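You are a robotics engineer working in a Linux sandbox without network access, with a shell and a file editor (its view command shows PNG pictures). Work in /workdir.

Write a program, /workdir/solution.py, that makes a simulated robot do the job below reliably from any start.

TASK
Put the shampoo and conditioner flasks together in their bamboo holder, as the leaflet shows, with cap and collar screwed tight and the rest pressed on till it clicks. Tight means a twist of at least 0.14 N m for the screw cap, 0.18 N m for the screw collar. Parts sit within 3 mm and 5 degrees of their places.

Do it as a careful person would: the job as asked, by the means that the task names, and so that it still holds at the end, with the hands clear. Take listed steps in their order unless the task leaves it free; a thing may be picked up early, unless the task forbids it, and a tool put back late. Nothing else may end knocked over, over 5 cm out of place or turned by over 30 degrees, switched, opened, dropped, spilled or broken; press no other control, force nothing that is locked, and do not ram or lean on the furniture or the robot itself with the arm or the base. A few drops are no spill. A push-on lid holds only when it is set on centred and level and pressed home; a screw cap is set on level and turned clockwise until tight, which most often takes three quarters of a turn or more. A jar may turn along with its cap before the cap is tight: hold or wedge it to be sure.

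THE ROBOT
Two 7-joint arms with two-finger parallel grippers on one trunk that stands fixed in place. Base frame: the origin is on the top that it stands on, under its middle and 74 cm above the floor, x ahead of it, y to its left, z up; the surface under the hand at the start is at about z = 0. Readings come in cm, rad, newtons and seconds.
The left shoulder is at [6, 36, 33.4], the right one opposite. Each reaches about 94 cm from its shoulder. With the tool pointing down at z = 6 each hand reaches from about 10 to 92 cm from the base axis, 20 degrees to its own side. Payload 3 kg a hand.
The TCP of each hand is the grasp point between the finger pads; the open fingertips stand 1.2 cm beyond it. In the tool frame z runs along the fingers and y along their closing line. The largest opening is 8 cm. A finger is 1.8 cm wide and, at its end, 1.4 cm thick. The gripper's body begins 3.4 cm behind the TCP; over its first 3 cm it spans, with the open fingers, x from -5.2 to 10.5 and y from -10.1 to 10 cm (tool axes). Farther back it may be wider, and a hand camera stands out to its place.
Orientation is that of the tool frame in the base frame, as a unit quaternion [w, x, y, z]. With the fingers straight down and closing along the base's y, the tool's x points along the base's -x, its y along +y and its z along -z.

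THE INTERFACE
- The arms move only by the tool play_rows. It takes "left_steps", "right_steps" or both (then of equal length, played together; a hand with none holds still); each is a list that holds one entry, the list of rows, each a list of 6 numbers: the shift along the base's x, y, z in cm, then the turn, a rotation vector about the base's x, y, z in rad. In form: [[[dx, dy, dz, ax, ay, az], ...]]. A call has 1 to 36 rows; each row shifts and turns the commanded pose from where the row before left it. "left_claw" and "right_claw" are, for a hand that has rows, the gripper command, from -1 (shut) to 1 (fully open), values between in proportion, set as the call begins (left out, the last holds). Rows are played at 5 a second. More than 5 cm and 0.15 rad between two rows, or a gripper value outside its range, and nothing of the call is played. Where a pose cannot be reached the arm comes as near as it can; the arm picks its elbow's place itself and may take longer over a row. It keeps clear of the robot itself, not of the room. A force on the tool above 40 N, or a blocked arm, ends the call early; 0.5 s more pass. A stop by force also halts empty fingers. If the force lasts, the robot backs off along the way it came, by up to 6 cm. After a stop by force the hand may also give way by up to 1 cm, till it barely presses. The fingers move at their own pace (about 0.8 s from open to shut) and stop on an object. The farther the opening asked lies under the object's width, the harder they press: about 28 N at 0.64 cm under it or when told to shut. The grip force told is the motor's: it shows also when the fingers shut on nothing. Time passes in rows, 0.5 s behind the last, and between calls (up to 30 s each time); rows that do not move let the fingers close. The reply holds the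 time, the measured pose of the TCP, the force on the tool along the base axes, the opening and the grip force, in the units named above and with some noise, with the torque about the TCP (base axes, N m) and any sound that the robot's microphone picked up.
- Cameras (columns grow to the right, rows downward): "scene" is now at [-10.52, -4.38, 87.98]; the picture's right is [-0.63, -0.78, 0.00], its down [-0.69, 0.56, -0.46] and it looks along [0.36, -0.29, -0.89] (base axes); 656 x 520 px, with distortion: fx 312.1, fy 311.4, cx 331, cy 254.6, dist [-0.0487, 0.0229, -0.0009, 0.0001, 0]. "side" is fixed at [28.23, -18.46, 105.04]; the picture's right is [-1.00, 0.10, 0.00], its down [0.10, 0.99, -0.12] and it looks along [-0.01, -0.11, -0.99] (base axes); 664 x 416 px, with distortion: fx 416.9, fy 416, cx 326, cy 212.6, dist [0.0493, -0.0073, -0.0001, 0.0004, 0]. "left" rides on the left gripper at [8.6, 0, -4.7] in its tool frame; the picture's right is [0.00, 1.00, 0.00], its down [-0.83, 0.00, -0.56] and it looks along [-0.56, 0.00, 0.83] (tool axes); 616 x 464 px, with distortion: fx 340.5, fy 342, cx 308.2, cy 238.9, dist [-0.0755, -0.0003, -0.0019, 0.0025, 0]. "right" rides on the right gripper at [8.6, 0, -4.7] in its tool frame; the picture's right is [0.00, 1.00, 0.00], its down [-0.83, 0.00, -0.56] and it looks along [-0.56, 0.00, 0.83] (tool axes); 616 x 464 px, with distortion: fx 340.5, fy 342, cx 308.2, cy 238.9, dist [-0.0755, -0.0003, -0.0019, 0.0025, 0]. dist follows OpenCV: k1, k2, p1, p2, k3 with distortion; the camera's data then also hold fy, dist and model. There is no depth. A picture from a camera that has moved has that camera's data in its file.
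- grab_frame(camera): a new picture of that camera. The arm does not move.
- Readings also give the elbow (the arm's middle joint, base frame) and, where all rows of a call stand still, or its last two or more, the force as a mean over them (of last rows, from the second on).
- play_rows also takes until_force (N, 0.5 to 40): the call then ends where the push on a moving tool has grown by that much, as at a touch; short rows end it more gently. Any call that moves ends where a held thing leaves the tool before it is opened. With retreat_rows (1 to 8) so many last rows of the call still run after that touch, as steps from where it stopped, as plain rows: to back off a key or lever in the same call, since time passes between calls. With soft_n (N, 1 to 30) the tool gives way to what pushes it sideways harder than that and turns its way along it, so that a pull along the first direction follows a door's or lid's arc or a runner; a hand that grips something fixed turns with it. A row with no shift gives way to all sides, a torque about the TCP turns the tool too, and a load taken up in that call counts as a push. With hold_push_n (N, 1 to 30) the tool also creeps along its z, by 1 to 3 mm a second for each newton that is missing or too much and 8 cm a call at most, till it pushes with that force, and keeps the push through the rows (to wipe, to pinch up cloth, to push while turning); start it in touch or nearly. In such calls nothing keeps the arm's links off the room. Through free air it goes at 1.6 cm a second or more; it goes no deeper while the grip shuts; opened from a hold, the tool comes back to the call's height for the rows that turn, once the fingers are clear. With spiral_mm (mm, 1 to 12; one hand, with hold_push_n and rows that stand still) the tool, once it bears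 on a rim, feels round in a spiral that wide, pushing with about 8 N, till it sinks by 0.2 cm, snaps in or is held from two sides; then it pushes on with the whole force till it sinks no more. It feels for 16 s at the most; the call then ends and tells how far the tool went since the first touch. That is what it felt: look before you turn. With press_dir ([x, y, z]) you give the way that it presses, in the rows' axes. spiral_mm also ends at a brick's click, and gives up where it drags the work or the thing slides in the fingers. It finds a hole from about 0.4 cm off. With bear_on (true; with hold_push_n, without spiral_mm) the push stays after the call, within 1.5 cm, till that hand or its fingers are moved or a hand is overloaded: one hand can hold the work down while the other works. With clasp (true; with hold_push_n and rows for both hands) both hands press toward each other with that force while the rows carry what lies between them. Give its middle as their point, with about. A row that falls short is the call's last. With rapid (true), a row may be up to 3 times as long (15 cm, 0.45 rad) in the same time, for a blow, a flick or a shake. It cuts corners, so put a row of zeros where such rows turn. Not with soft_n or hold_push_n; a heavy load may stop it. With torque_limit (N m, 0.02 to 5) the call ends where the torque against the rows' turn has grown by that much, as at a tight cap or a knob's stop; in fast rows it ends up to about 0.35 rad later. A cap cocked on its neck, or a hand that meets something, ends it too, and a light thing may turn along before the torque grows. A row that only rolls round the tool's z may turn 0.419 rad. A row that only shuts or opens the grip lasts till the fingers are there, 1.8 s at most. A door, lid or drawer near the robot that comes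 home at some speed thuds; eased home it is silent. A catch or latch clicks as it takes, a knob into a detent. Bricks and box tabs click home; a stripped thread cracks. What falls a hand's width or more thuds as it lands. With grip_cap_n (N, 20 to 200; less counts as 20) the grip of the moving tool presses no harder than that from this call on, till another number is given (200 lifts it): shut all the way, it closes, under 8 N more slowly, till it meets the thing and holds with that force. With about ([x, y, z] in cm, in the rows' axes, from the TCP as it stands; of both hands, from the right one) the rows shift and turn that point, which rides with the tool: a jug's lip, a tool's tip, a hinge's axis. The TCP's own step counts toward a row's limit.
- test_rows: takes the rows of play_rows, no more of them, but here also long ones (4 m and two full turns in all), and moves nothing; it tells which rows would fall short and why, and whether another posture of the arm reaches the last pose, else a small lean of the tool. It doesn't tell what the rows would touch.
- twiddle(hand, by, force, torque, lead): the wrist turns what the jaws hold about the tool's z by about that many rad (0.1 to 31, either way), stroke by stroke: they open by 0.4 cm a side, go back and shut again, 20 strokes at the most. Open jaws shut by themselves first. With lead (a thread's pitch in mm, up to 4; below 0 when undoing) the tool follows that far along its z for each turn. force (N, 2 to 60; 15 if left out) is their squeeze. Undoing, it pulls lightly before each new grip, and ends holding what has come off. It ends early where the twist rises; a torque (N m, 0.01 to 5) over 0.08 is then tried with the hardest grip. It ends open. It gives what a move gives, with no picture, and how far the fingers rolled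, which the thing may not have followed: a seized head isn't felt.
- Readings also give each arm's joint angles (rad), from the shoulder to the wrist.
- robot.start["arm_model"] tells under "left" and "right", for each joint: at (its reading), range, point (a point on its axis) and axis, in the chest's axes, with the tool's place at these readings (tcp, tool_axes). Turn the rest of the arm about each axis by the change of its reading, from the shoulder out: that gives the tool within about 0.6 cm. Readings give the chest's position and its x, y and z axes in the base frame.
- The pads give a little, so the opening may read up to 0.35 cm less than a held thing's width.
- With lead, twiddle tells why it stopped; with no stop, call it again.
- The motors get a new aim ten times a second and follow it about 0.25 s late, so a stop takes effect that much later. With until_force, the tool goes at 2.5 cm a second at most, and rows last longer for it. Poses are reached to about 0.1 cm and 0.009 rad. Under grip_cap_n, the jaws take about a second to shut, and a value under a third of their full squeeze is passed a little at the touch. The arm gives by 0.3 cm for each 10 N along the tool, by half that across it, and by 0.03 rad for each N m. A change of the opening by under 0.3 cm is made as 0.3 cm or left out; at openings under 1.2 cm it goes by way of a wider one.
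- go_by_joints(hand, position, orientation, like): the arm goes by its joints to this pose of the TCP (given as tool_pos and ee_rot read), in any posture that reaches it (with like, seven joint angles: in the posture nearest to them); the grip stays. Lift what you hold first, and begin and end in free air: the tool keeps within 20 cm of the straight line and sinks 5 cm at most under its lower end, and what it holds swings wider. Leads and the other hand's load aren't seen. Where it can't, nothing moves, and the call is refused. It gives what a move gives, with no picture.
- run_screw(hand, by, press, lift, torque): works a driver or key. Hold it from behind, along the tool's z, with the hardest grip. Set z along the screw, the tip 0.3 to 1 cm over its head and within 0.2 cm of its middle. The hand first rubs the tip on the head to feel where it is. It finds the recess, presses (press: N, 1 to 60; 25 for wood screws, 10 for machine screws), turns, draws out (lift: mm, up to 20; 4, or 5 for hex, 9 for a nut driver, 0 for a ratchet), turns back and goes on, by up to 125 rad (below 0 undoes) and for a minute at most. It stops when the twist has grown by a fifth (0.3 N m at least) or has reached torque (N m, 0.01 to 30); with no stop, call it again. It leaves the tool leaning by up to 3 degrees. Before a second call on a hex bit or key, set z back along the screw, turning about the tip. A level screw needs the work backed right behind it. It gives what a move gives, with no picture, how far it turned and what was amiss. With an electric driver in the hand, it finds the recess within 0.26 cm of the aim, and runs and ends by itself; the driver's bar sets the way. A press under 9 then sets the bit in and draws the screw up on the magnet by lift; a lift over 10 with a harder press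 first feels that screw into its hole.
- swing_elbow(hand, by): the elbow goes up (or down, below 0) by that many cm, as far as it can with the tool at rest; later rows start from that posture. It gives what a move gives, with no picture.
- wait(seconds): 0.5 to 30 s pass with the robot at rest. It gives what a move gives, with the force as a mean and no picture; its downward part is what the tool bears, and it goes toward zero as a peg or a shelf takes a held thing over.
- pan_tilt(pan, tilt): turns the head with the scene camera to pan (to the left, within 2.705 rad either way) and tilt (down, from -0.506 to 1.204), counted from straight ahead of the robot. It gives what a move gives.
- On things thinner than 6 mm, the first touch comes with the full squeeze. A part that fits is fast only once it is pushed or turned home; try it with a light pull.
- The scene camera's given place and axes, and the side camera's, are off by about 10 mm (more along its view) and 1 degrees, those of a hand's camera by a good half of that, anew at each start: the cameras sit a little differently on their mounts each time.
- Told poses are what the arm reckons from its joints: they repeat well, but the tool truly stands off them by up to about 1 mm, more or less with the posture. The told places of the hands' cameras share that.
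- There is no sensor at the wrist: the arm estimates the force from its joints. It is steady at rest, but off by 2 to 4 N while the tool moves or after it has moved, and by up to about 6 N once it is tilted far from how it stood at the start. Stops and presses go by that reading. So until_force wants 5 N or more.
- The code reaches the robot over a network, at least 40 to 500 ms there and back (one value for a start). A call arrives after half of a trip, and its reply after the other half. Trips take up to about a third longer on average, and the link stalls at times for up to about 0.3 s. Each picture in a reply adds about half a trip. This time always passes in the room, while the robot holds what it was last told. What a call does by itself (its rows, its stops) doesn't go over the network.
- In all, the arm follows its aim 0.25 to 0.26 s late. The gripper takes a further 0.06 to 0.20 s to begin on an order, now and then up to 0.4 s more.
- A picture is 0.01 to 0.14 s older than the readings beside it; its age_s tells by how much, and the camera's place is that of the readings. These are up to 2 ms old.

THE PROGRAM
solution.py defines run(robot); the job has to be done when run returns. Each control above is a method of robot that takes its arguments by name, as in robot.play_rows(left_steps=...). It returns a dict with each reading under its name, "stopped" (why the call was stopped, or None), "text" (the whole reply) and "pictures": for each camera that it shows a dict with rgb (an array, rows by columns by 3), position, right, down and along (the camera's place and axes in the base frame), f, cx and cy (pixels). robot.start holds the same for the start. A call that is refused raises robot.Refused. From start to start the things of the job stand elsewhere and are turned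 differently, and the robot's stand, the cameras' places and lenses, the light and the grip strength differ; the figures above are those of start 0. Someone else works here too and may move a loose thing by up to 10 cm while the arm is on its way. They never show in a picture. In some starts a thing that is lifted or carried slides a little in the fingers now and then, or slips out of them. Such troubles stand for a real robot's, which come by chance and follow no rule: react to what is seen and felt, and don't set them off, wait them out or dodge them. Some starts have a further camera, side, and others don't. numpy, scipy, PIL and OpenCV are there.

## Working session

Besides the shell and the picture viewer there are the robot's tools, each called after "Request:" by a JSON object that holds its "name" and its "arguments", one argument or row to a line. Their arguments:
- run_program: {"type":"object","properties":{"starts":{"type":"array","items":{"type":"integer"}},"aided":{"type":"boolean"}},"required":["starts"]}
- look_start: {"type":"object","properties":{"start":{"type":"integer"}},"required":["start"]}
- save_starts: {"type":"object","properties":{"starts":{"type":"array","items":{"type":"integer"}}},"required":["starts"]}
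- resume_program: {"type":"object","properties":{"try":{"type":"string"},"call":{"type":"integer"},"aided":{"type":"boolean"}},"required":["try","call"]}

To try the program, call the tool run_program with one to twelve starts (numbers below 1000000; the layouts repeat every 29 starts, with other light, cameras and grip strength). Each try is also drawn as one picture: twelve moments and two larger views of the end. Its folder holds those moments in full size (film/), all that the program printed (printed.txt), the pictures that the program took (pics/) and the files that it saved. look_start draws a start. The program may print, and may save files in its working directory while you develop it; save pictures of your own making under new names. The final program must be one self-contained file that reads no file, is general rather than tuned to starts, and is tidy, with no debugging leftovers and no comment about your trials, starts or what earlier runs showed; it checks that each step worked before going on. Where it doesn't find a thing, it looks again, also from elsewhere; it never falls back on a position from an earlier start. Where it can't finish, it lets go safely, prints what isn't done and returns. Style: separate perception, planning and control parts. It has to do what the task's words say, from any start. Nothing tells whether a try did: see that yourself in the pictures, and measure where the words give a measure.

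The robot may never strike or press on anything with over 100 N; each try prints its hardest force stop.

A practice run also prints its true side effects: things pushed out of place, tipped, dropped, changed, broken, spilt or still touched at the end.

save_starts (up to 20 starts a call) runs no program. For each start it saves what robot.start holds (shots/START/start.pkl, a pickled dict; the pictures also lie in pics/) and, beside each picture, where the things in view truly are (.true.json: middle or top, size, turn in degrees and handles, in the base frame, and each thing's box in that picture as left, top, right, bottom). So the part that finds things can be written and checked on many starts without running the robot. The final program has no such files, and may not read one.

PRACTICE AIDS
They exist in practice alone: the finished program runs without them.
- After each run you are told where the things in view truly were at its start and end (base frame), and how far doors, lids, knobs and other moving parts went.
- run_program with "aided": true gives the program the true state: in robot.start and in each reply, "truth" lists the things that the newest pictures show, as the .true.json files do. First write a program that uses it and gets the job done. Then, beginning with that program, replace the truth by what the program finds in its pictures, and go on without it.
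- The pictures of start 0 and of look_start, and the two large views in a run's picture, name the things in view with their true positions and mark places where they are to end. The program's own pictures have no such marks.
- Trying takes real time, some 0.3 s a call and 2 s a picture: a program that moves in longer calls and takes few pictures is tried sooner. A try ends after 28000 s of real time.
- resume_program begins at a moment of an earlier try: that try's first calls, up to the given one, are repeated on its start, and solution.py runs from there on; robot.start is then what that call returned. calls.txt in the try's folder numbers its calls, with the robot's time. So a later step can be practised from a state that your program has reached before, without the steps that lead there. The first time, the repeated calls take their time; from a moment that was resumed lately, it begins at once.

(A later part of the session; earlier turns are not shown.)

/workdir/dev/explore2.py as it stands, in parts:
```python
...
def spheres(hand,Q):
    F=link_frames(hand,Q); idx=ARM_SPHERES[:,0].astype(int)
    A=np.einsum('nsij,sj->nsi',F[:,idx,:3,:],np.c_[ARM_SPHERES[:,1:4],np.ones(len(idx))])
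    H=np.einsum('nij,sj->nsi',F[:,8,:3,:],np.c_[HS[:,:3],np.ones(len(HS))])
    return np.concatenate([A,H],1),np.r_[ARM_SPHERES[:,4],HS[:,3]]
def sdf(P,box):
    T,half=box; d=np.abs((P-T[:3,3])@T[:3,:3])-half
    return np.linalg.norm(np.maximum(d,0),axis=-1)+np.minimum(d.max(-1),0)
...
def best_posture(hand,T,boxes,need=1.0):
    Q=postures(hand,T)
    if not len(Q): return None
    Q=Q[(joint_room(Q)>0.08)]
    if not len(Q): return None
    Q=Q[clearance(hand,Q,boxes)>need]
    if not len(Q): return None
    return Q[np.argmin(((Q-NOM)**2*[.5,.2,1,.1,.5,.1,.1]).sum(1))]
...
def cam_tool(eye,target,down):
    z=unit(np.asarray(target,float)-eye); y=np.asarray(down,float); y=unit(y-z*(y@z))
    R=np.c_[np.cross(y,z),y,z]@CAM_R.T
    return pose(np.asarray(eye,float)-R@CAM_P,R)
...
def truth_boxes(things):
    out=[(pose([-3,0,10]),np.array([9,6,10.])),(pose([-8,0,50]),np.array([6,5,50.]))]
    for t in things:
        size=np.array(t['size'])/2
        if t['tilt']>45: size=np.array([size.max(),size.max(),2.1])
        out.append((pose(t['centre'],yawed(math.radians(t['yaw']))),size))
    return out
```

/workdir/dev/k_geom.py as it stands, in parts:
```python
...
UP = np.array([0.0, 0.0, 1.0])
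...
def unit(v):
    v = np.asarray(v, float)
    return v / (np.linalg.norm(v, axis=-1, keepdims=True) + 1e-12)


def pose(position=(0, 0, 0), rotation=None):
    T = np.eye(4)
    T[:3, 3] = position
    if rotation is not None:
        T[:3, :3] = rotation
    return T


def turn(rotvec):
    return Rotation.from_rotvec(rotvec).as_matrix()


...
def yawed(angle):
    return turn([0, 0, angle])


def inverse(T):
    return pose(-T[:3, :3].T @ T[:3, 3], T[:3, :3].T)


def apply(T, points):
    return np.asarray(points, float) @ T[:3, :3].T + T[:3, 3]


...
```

View /tmp/a.png

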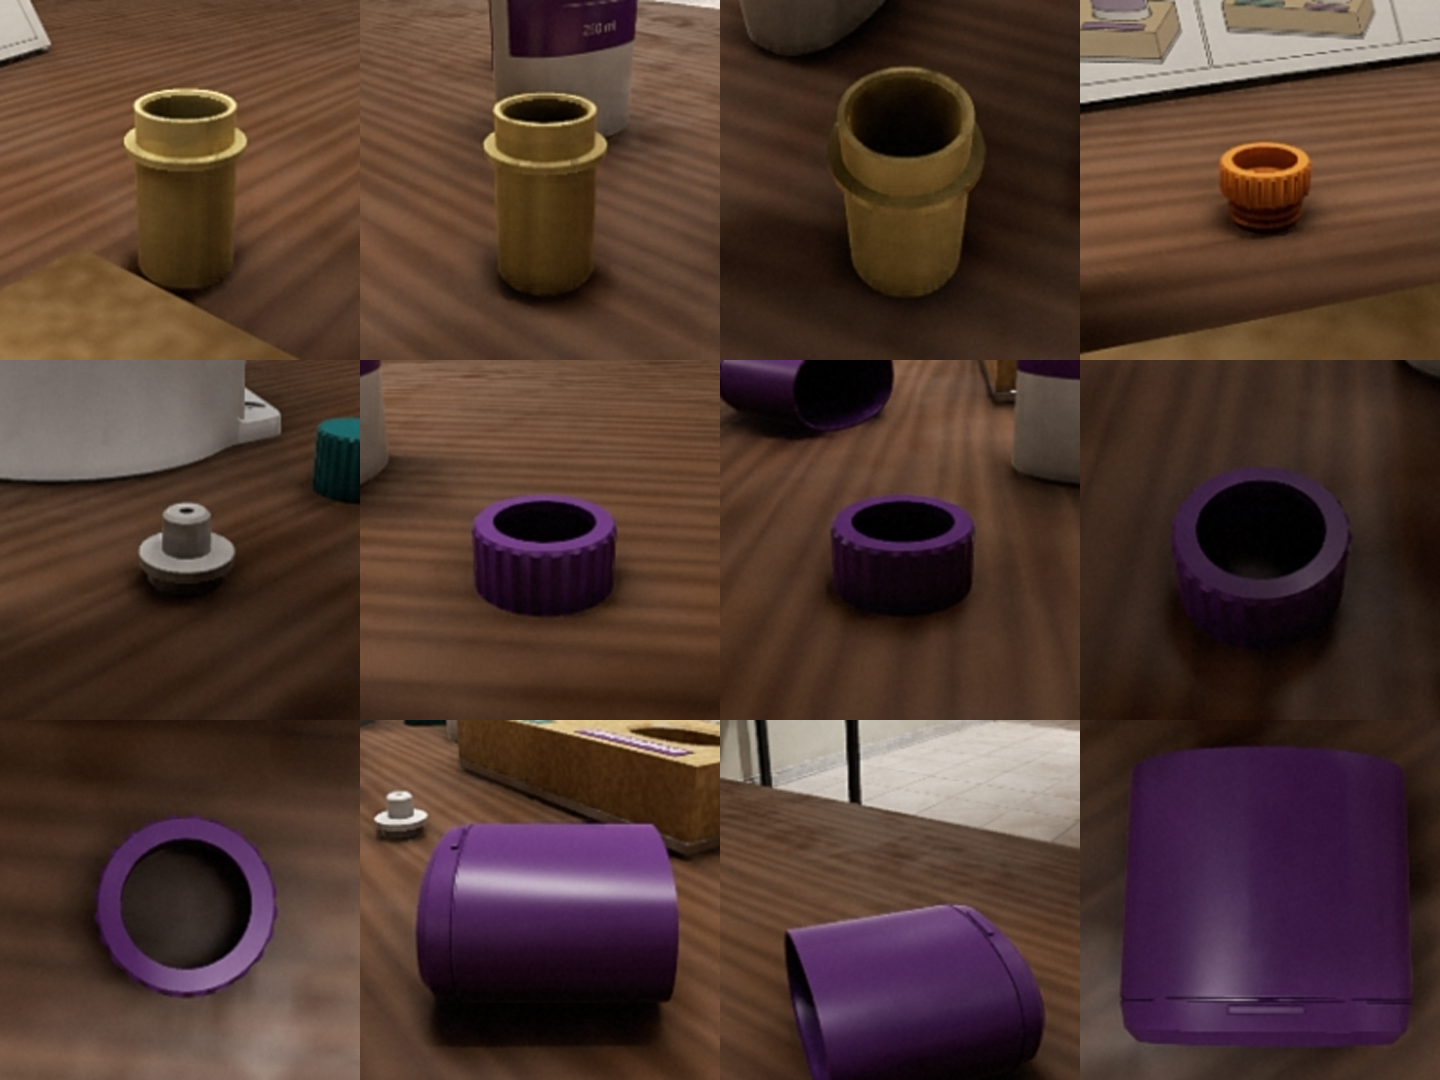

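View /tmp/b.png

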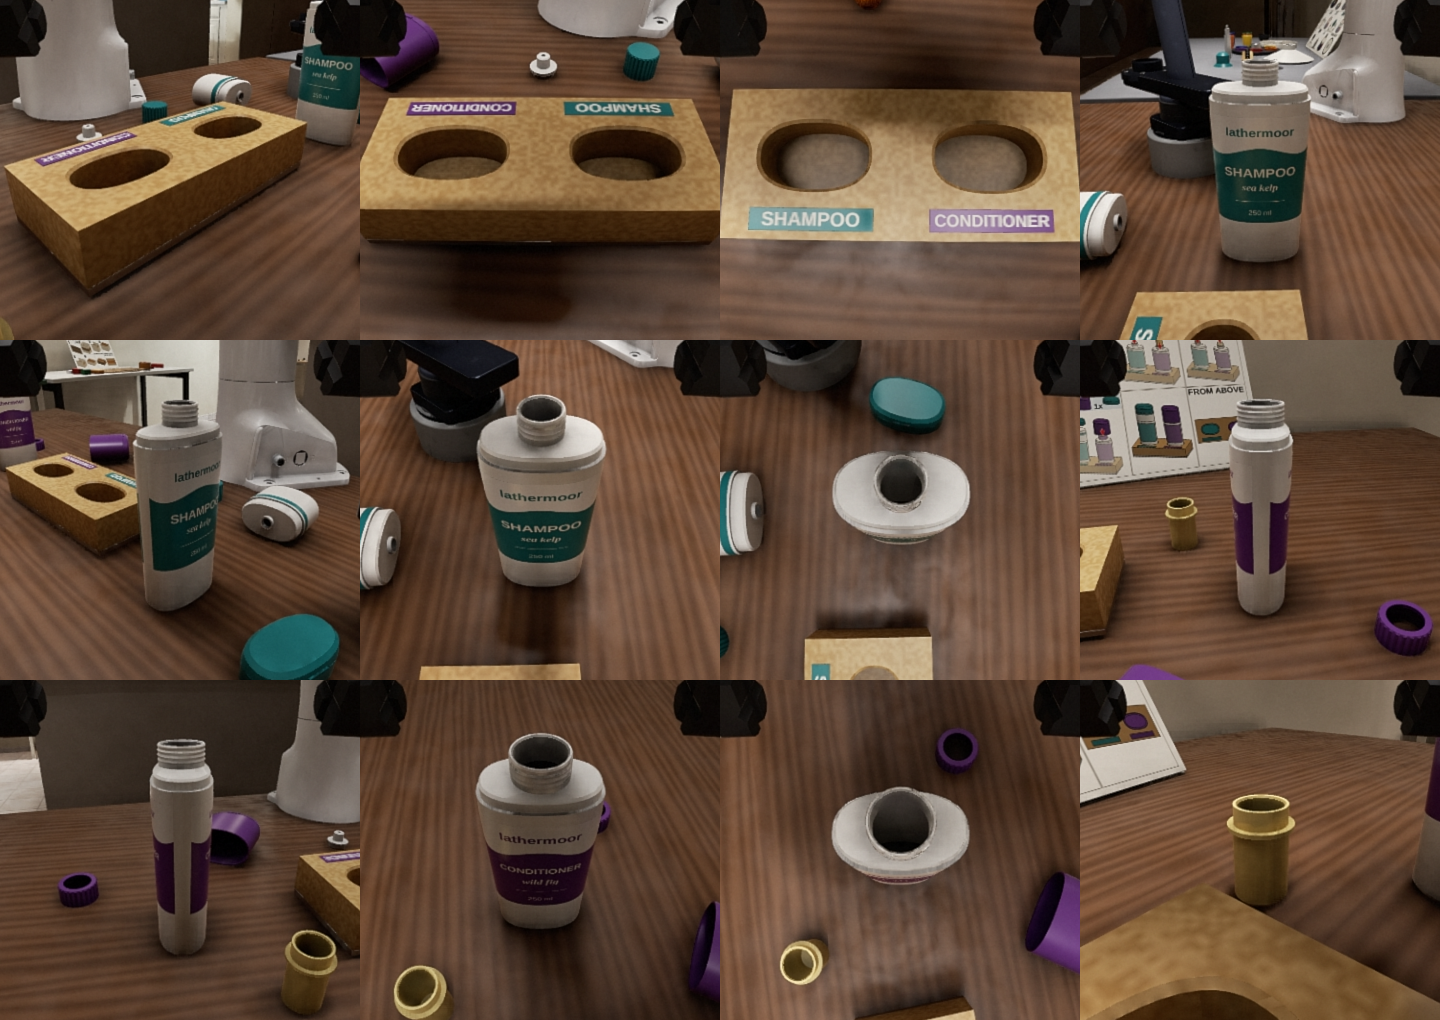

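View /tmp/c.png

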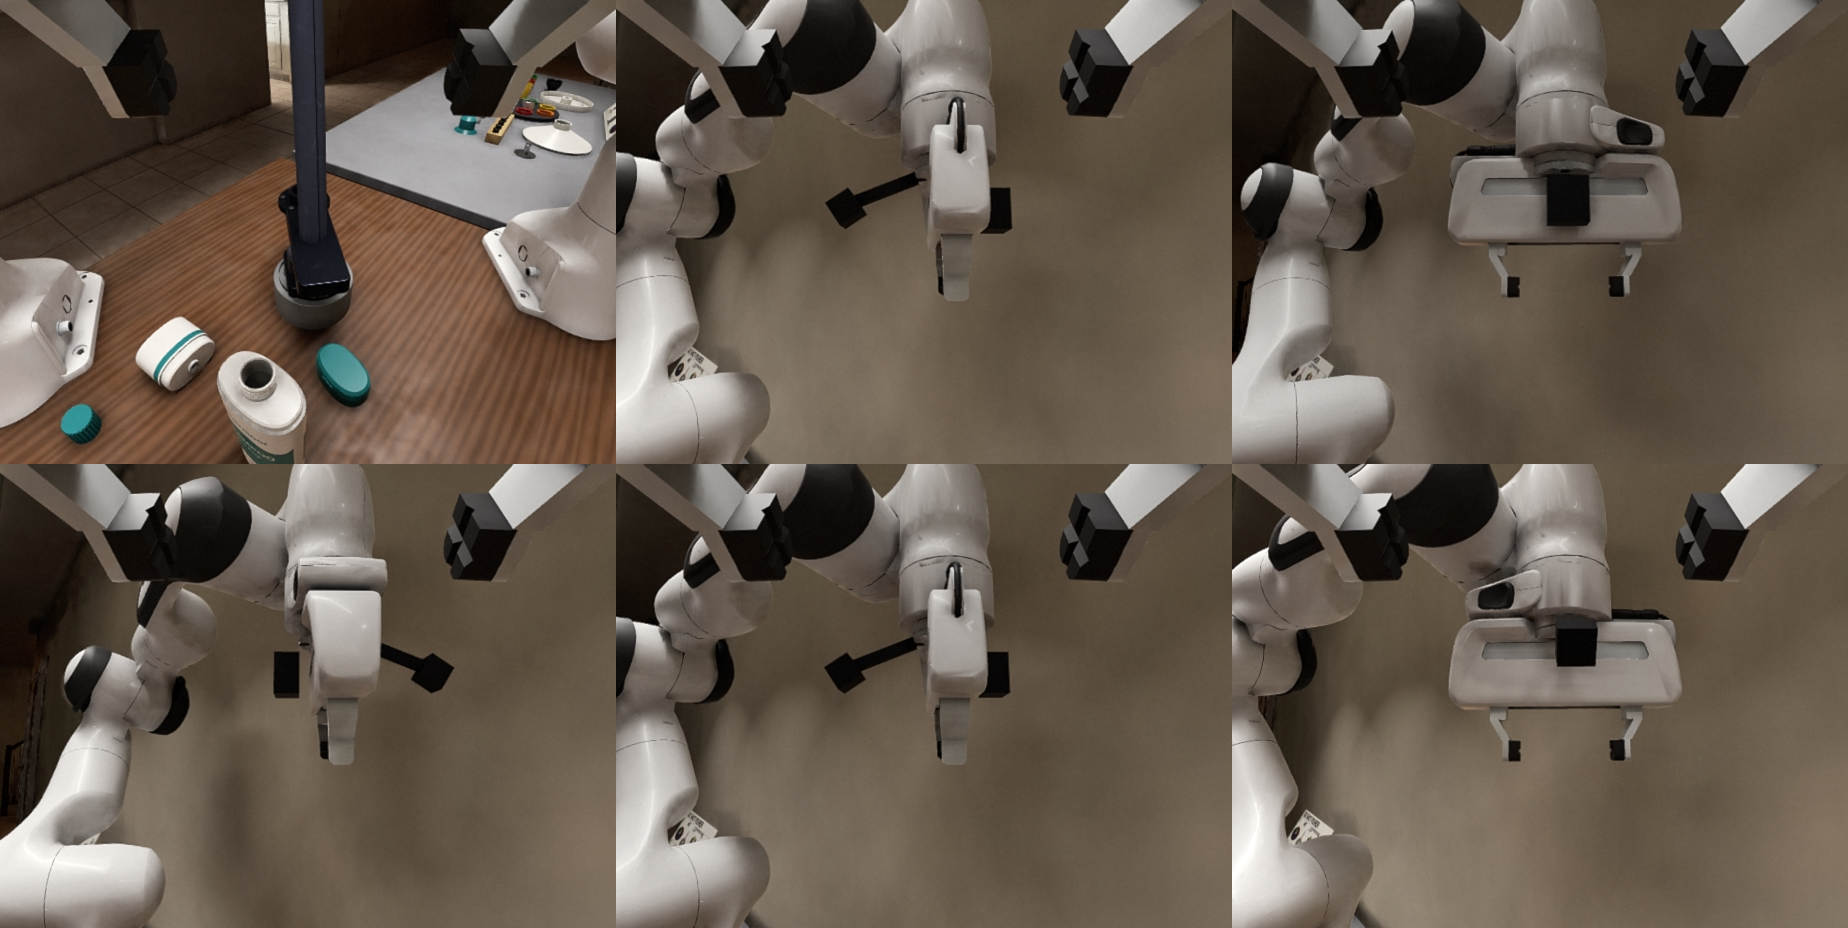

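```bash
cd /workdir && cat > dev/ba.py <<'E'
import sys,glob,json,itertools
exec(open('dev/k_geom.py').read())
def load(f):
    j=json.load(open(f[:-4]+'.json')); j['rgb']=cv2.imread(f)[...,::-1].copy()
    R=np.array([j['right'],j['down'],j['along']]).T; u,_,v=np.linalg.svd(R)
    j['T']=pose(j['position'],u@v); j['K']=np.array([[j['f'],0,j['cx']],[0,j['fy'],j['cy']],[0,0,1]]); j['D']=np.array(j['dist'],float)
    return j
def calib(P):
    sift=cv2.SIFT_create(3000,contrastThreshold=0.015); F=[]
    for p in P:
        m=np.full(p['rgb'].shape[:2],255,np.uint8); m[335:,:190]=0; m[335:,425:]=0
        k,d=sift.detectAndCompute(cv2.cvtColor(p['rgb'],cv2.COLOR_RGB2GRAY),m)
        x=cv2.undistortPoints(np.array([a.pt for a in k])[:,None]-0.25,p['K'],p['D'])[:,0]; F.append((unit(np.c_[x,np.ones(len(x))]),d))
    M=[]
    for i,j in itertools.combinations(range(len(P)),2):
        if np.linalg.norm(P[i]['T'][:3,3]-P[j]['T'][:3,3])<4: continue
        mm=[a for a,b in cv2.BFMatcher().knnMatch(F[i][1],F[j][1],k=2) if a.distance<0.7*b.distance]
        if len(mm)>=5: M.append((i,j,F[i][0][[a.queryIdx for a in mm]],F[j][0][[a.trainIdx for a in mm]]))
    def res(x):
        D=pose(x[:3],turn(x[3:6])); out=[]
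        for i,j,a,b in M:
            A,B=P[i]['T']@D,P[j]['T']@D; ra,rb=a@A[:3,:3].T,b@B[:3,:3].T; t=unit(B[:3,3]-A[:3,3])
            out.append((np.cross(ra,rb)@t)/np.sqrt((np.cross(ra,t)**2).sum(1)+(np.cross(rb,t)**2).sum(1))*340)
        return np.concatenate(out)
    x=np.zeros(6)
    for s in (8,3,1,0.5): x=least_squares(res,x,loss='cauchy',f_scale=s).x
    r=res(x); print(len(r),(abs(r)<1.5).sum(),np.median(abs(r[abs(r)<3])),x)
    return pose(x[:3],turn(x[3:6]))
if __name__=='__main__':
    P=[load(f) for f in sorted(glob.glob(sys.argv[1]+'/pics/*_right.png'))[1:25]]
    np.save('/tmp/D0.npy',calib(P)); calib(P[:12]); calib(P[12:])
    calib([load(f) for f in sorted(glob.glob('runs/004_start0/pics/*_right.png'))[1:]]+P)
E
python3 dev/ba.py runs/005_start0; grep -n -i "force\|stop" runs/005_start0/calls.txt | head; cat > /tmp/t.py <<'E'
exec(open('dev/k_geom.py').read()+open('dev/k_arm.py').read()+open('dev/explore2.py').read())
import json
things=json.load(open('shots/0/pics/000_scene.true.json'))['things']; boxes=truth_boxes(things)
c=np.array([29.2,-42.3,2.1]); az=math.radians(-101); e=math.radians(25); fw=np.array([math.cos(az),math.sin(az),0]); look=fw*math.cos(e)-UP*math.sin(e)
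T=cam_tool(c-look*18,c,UP*math.cos(e)+fw*math.sin(e)); q=best_posture('right',T,boxes); print(q,T.round(2))
q2=q+[-0.28,0.16,0.36,0.03,0.21,-0.13,-0.14]
P,r=spheres('right',q2); P=P[0]
for b,n in zip(boxes,['m','m']+[t['name'] for t in things]):
    d=sdf(P,b)-r; print(n,d.min().round(1),d.argmin())
print((P[8:,2]-r[8:]).min())
E
python3 /tmp/t.py
```

```text
6652 763 0.38765679690649685 [0.02279927 0.24641852 0.01952375 0.00262679 0.00855846 0.00113778]
1498 400 0.2265493958853699 [0.02144249 0.21785624 0.02080334 0.00137193 0.00868363 0.0009539 ]
1171 102 0.033131724618490614 [ 1.87816104 -9.09635023  1.66804573 -0.29206115 -0.1518918  -0.02901864]
13351 3477 0.26099826738364074 [0.00928642 0.32795017 0.02736713 0.00619702 0.00873449 0.0019132 ]
[ 1.48411308 -0.74495688 -1.43305809  2.9457162  -1.32410177  1.32401602
 -3.26539816] [[  0.16   0.98  -0.1   30.44]
 [  0.84  -0.19  -0.5  -35.9 ]
 [ -0.51  -0.    -0.86  10.08]
 [  0.     0.     0.     1.  ]]
m 21.0 0
m 22.1 7
flask holder 6.2 63
shampoo flask 18.1 46
conditioner flask 3.0 43
inner vial 11.9 63
neck plug 16.1 63
screw cap 2.6 0
oval compartment 6.2 0
short flask top 25.1 0
nozzle insert 4.8 0
screw collar 17.2 61
tall flask top 8.4 61
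leaflet 20.6 27
10.438775793189839
```

```bash
cd /workdir && cat > dev/rect.py <<'E'
import sys; sys.path.insert(0,'dev')
from ba import *
D=pose([0.015,0.28,0.024],turn([0.004,0.0087,0.0015]))
def proj(p,X):
    Y=apply(inverse(p['T']@D),X); return cv2.projectPoints(Y.reshape(-1,3),np.zeros(3),np.zeros(3),p['K'],p['D'])[0].reshape(X.shape[:-1]+(2,))
def rect(p,c,ax,ay,xr,yr,s=90):
    xs=np.arange(xr[0],xr[1],1/s); ys=np.arange(yr[1],yr[0],-1/s)
    X=np.array(c)+xs[None,:,None]*np.array(ax)+ys[:,None,None]*np.array(ay)
    uv=proj(p,X).astype(np.float32); im=cv2.remap(p['rgb'],uv[...,0],uv[...,1],cv2.INTER_CUBIC)
    im=(255*(im/255.)**0.65).astype(np.uint8)
    for x in np.arange(math.ceil(xr[0]*2)/2,xr[1],.5):
        for y in np.arange(math.ceil(yr[0]*2)/2,yr[1],.5):
            u,v=int((x-xr[0])*s),int((yr[1]-y)*s); big=(x%1==0 and y%1==0)
            cv2.circle(im,(u,v),2 if big else 1,(0,255,0) if big else (0,255,255),-1)
            if big and x==math.ceil(xr[0]): cv2.putText(im,str(int(y)),(u+3,v),0,.5,(255,255,255))
            if big and y==math.ceil(yr[0]): cv2.putText(im,str(int(x)),(u+3,v),0,.5,(255,255,255))
    return im[...,::-1]
def side(p,c,xr,yr,s=90):
    v=np.array(c)-(p['T']@D)[:3,3]; return rect(p,c,unit(np.cross(v,UP)),UP,xr,yr,s)
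def pad(ims):
    h=max(i.shape[0] for i in ims); return np.hstack([np.pad(i,((h-i.shape[0],0),(0,4),(0,0))) for i in ims])
if __name__=='__main__':
    P=[load(f) for f in sorted(glob.glob('runs/005_start0/pics/*_right.png'))]
    a=pad([side(P[12],[46,-28.6,0],(-2.05,2.05),(-1.05,5.5)),side(P[15],[37.7,-10.6,0],(-2.05,2.05),(-1.05,3)),side(P[16],[20.3,-31.1,0],(-2.05,2.05),(-1.05,3)),side(P[17],[45.5,-50,0],(-2.55,2.55),(-1.05,3))])
    b=pad([side(P[4],[18.2,-6.6,0],(-4.05,4.05),(10.9,16),75),side(P[8],[44.3,-39,0],(-3.05,3.05),(10.9,16),75),side(P[9],[44.3,-39,0],(-3.05,3.05),(10.9,16),75)])
    w=max(a.shape[1],b.shape[1]); cv2.imwrite('/tmp/a.png',np.vstack([np.pad(i,((0,0),(0,w-i.shape[1]),(0,0))) for i in (a,b)]))
    R=yawed(math.radians(-45)); a=rect(P[3],[29.8,-22,4.2],R[:,0],R[:,1],(-11.2,11.2),(-5.2,5.2),60)
    R=yawed(math.radians(43)); b=rect(P[7],[18.2,-6.6,12.9],R[:,0],R[:,1],(-4.2,4.2),(-3.05,3.05),70)
    R=yawed(math.radians(-81)); c=rect(P[23],[29.2,-42.3,2.1],R[:,0],R[:,1],(-4.2,4.2),(-4.05,4.05),60)
    b=pad([b,c]); w=max(a.shape[1],b.shape[1]); cv2.imwrite('/tmp/b.png',np.vstack([np.pad(i,((0,0),(0,w-i.shape[1]),(0,0))) for i in (a,b)]))
E
python3 dev/rect.py
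```

```text
(no output)
```

View /tmp/a.png

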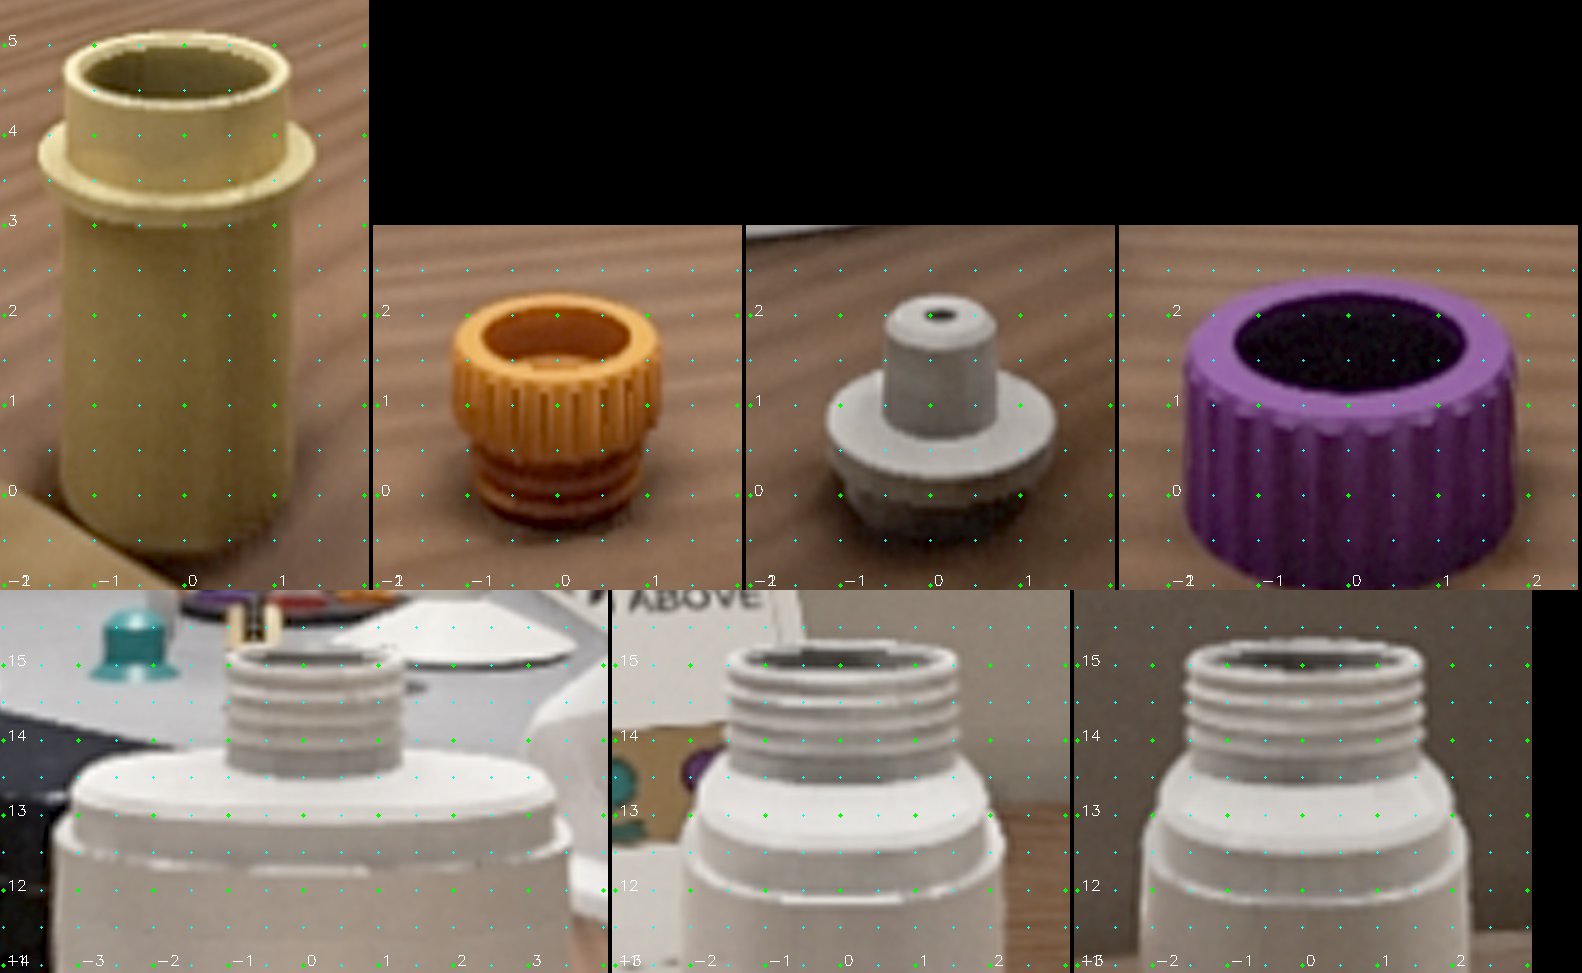

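View /tmp/b.png

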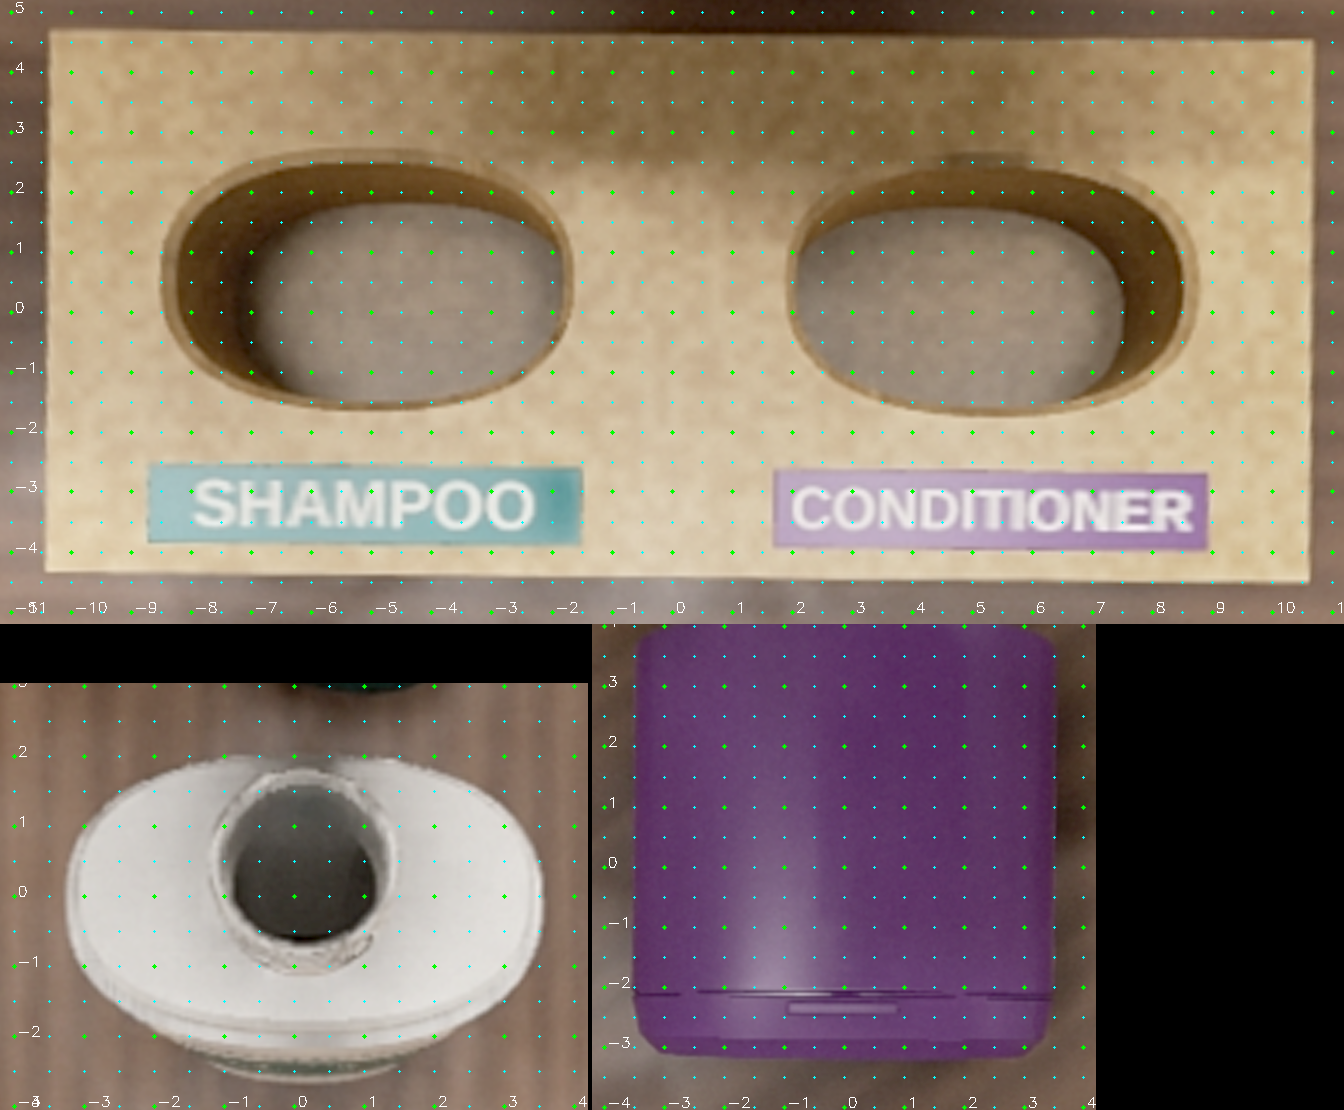

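```bash
cd /workdir && cat > /tmp/t.py <<'E'
import sys; sys.path.insert(0,'dev')
from ba import *
def ground(p,u,v,z=0):
    x=cv2.undistortPoints(np.array([[[u,v]]],float),p['K'],p['D'])[0,0]; d=p['T'][:3,:3]@[x[0],x[1],1]; o=p['T'][:3,3]; return (o+d*(z-o[2])/d[2]).round(1)
p=load('shots/0/pics/000_scene.png'); print([ground(p,*a) for a in [(205,99),(50,450),(410,500),(410,350)]])
p=load('shots/16/pics/000_side.png'); print([ground(p,*a) for a in [(30,155),(200,380),(240,0),(660,360)]])
p=load('shots/18/pics/000_side.png'); print([ground(p,*a) for a in [(660,232),(440,410),(465,0)]])
# mast
D=pose([0.015,0.28,0.024],turn([0.004,0.0087,0.0015]))
fs=sorted(glob.glob('runs/005_start0/pics/*_right.png'))
def box(im,p,lo,hi,col):
    C=np.array([[x,y,z] for x in (lo[0],hi[0]) for y in (lo[1],hi[1]) for z in (lo[2],hi[2])],float)
    for i in range(8):
        for b in (1,2,4):
            if not i&b:
                Y=apply(inverse(p['T']),np.linspace(C[i],C[i|b],20)); Y=Y[(Y[:,2]>2)&(np.abs(Y[:,:2]).max(1)<1.3*Y[:,2])]
                if len(Y)>1: cv2.polylines(im,[cv2.projectPoints(Y,np.zeros(3),np.zeros(3),p['K'],p['D'])[0].astype(np.int32)],False,col,1)
ims=[]
for f,fl,c in ((fs[24],1,(310,230)),(fs[4],1,(200,150)),('shots/18/pics/000_side.png',0,(170,270)),('shots/28/pics/000_side.png',0,(150,270)),('shots/10/pics/000_side.png',0,(514,270)),('shots/2/pics/000_scene.png',0,(360,370))):
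    p=load(f); 
    if fl: p['T']=p['T']@D
    im=(255*(p['rgb'][...,::-1]/255.)**.6).astype(np.uint8)
    box(im,p,(-5,-5,0),(5,5,6),(0,255,0)); box(im,p,(-11,-3.2,6),(7,3.2,12),(0,0,255)); box(im,p,(-4,-2,12),(0,2,60),(255,0,0))
    if fl: im=im[::-1,::-1]
    im=im[max(0,c[1]-145):,max(0,c[0]-150):][:290,:300]
    ims.append(cv2.resize(im,(480,464)))
cv2.imwrite('/tmp/a.png',np.vstack([np.hstack(ims[:3]),np.hstack(ims[3:])]))
E
python3 /tmp/t.py
```

```text
[array([118.3, -37.4,   0. ]), array([25.6, 54.7,  0. ]), array([-36.3,  -7. ,   0. ]), array([-12.1, -31. ,   0. ])]
[array([119.2, -37.2,   0. ]), array([69.5, 15.1,  0. ]), array([ 70.2, -84. ,   0. ]), array([-42.3,  -0.3,   0. ])]
[array([113.5,  38.7,   0. ]), array([64. , -9.5,  0. ]), array([61.7, 94.8,  0. ])]
```

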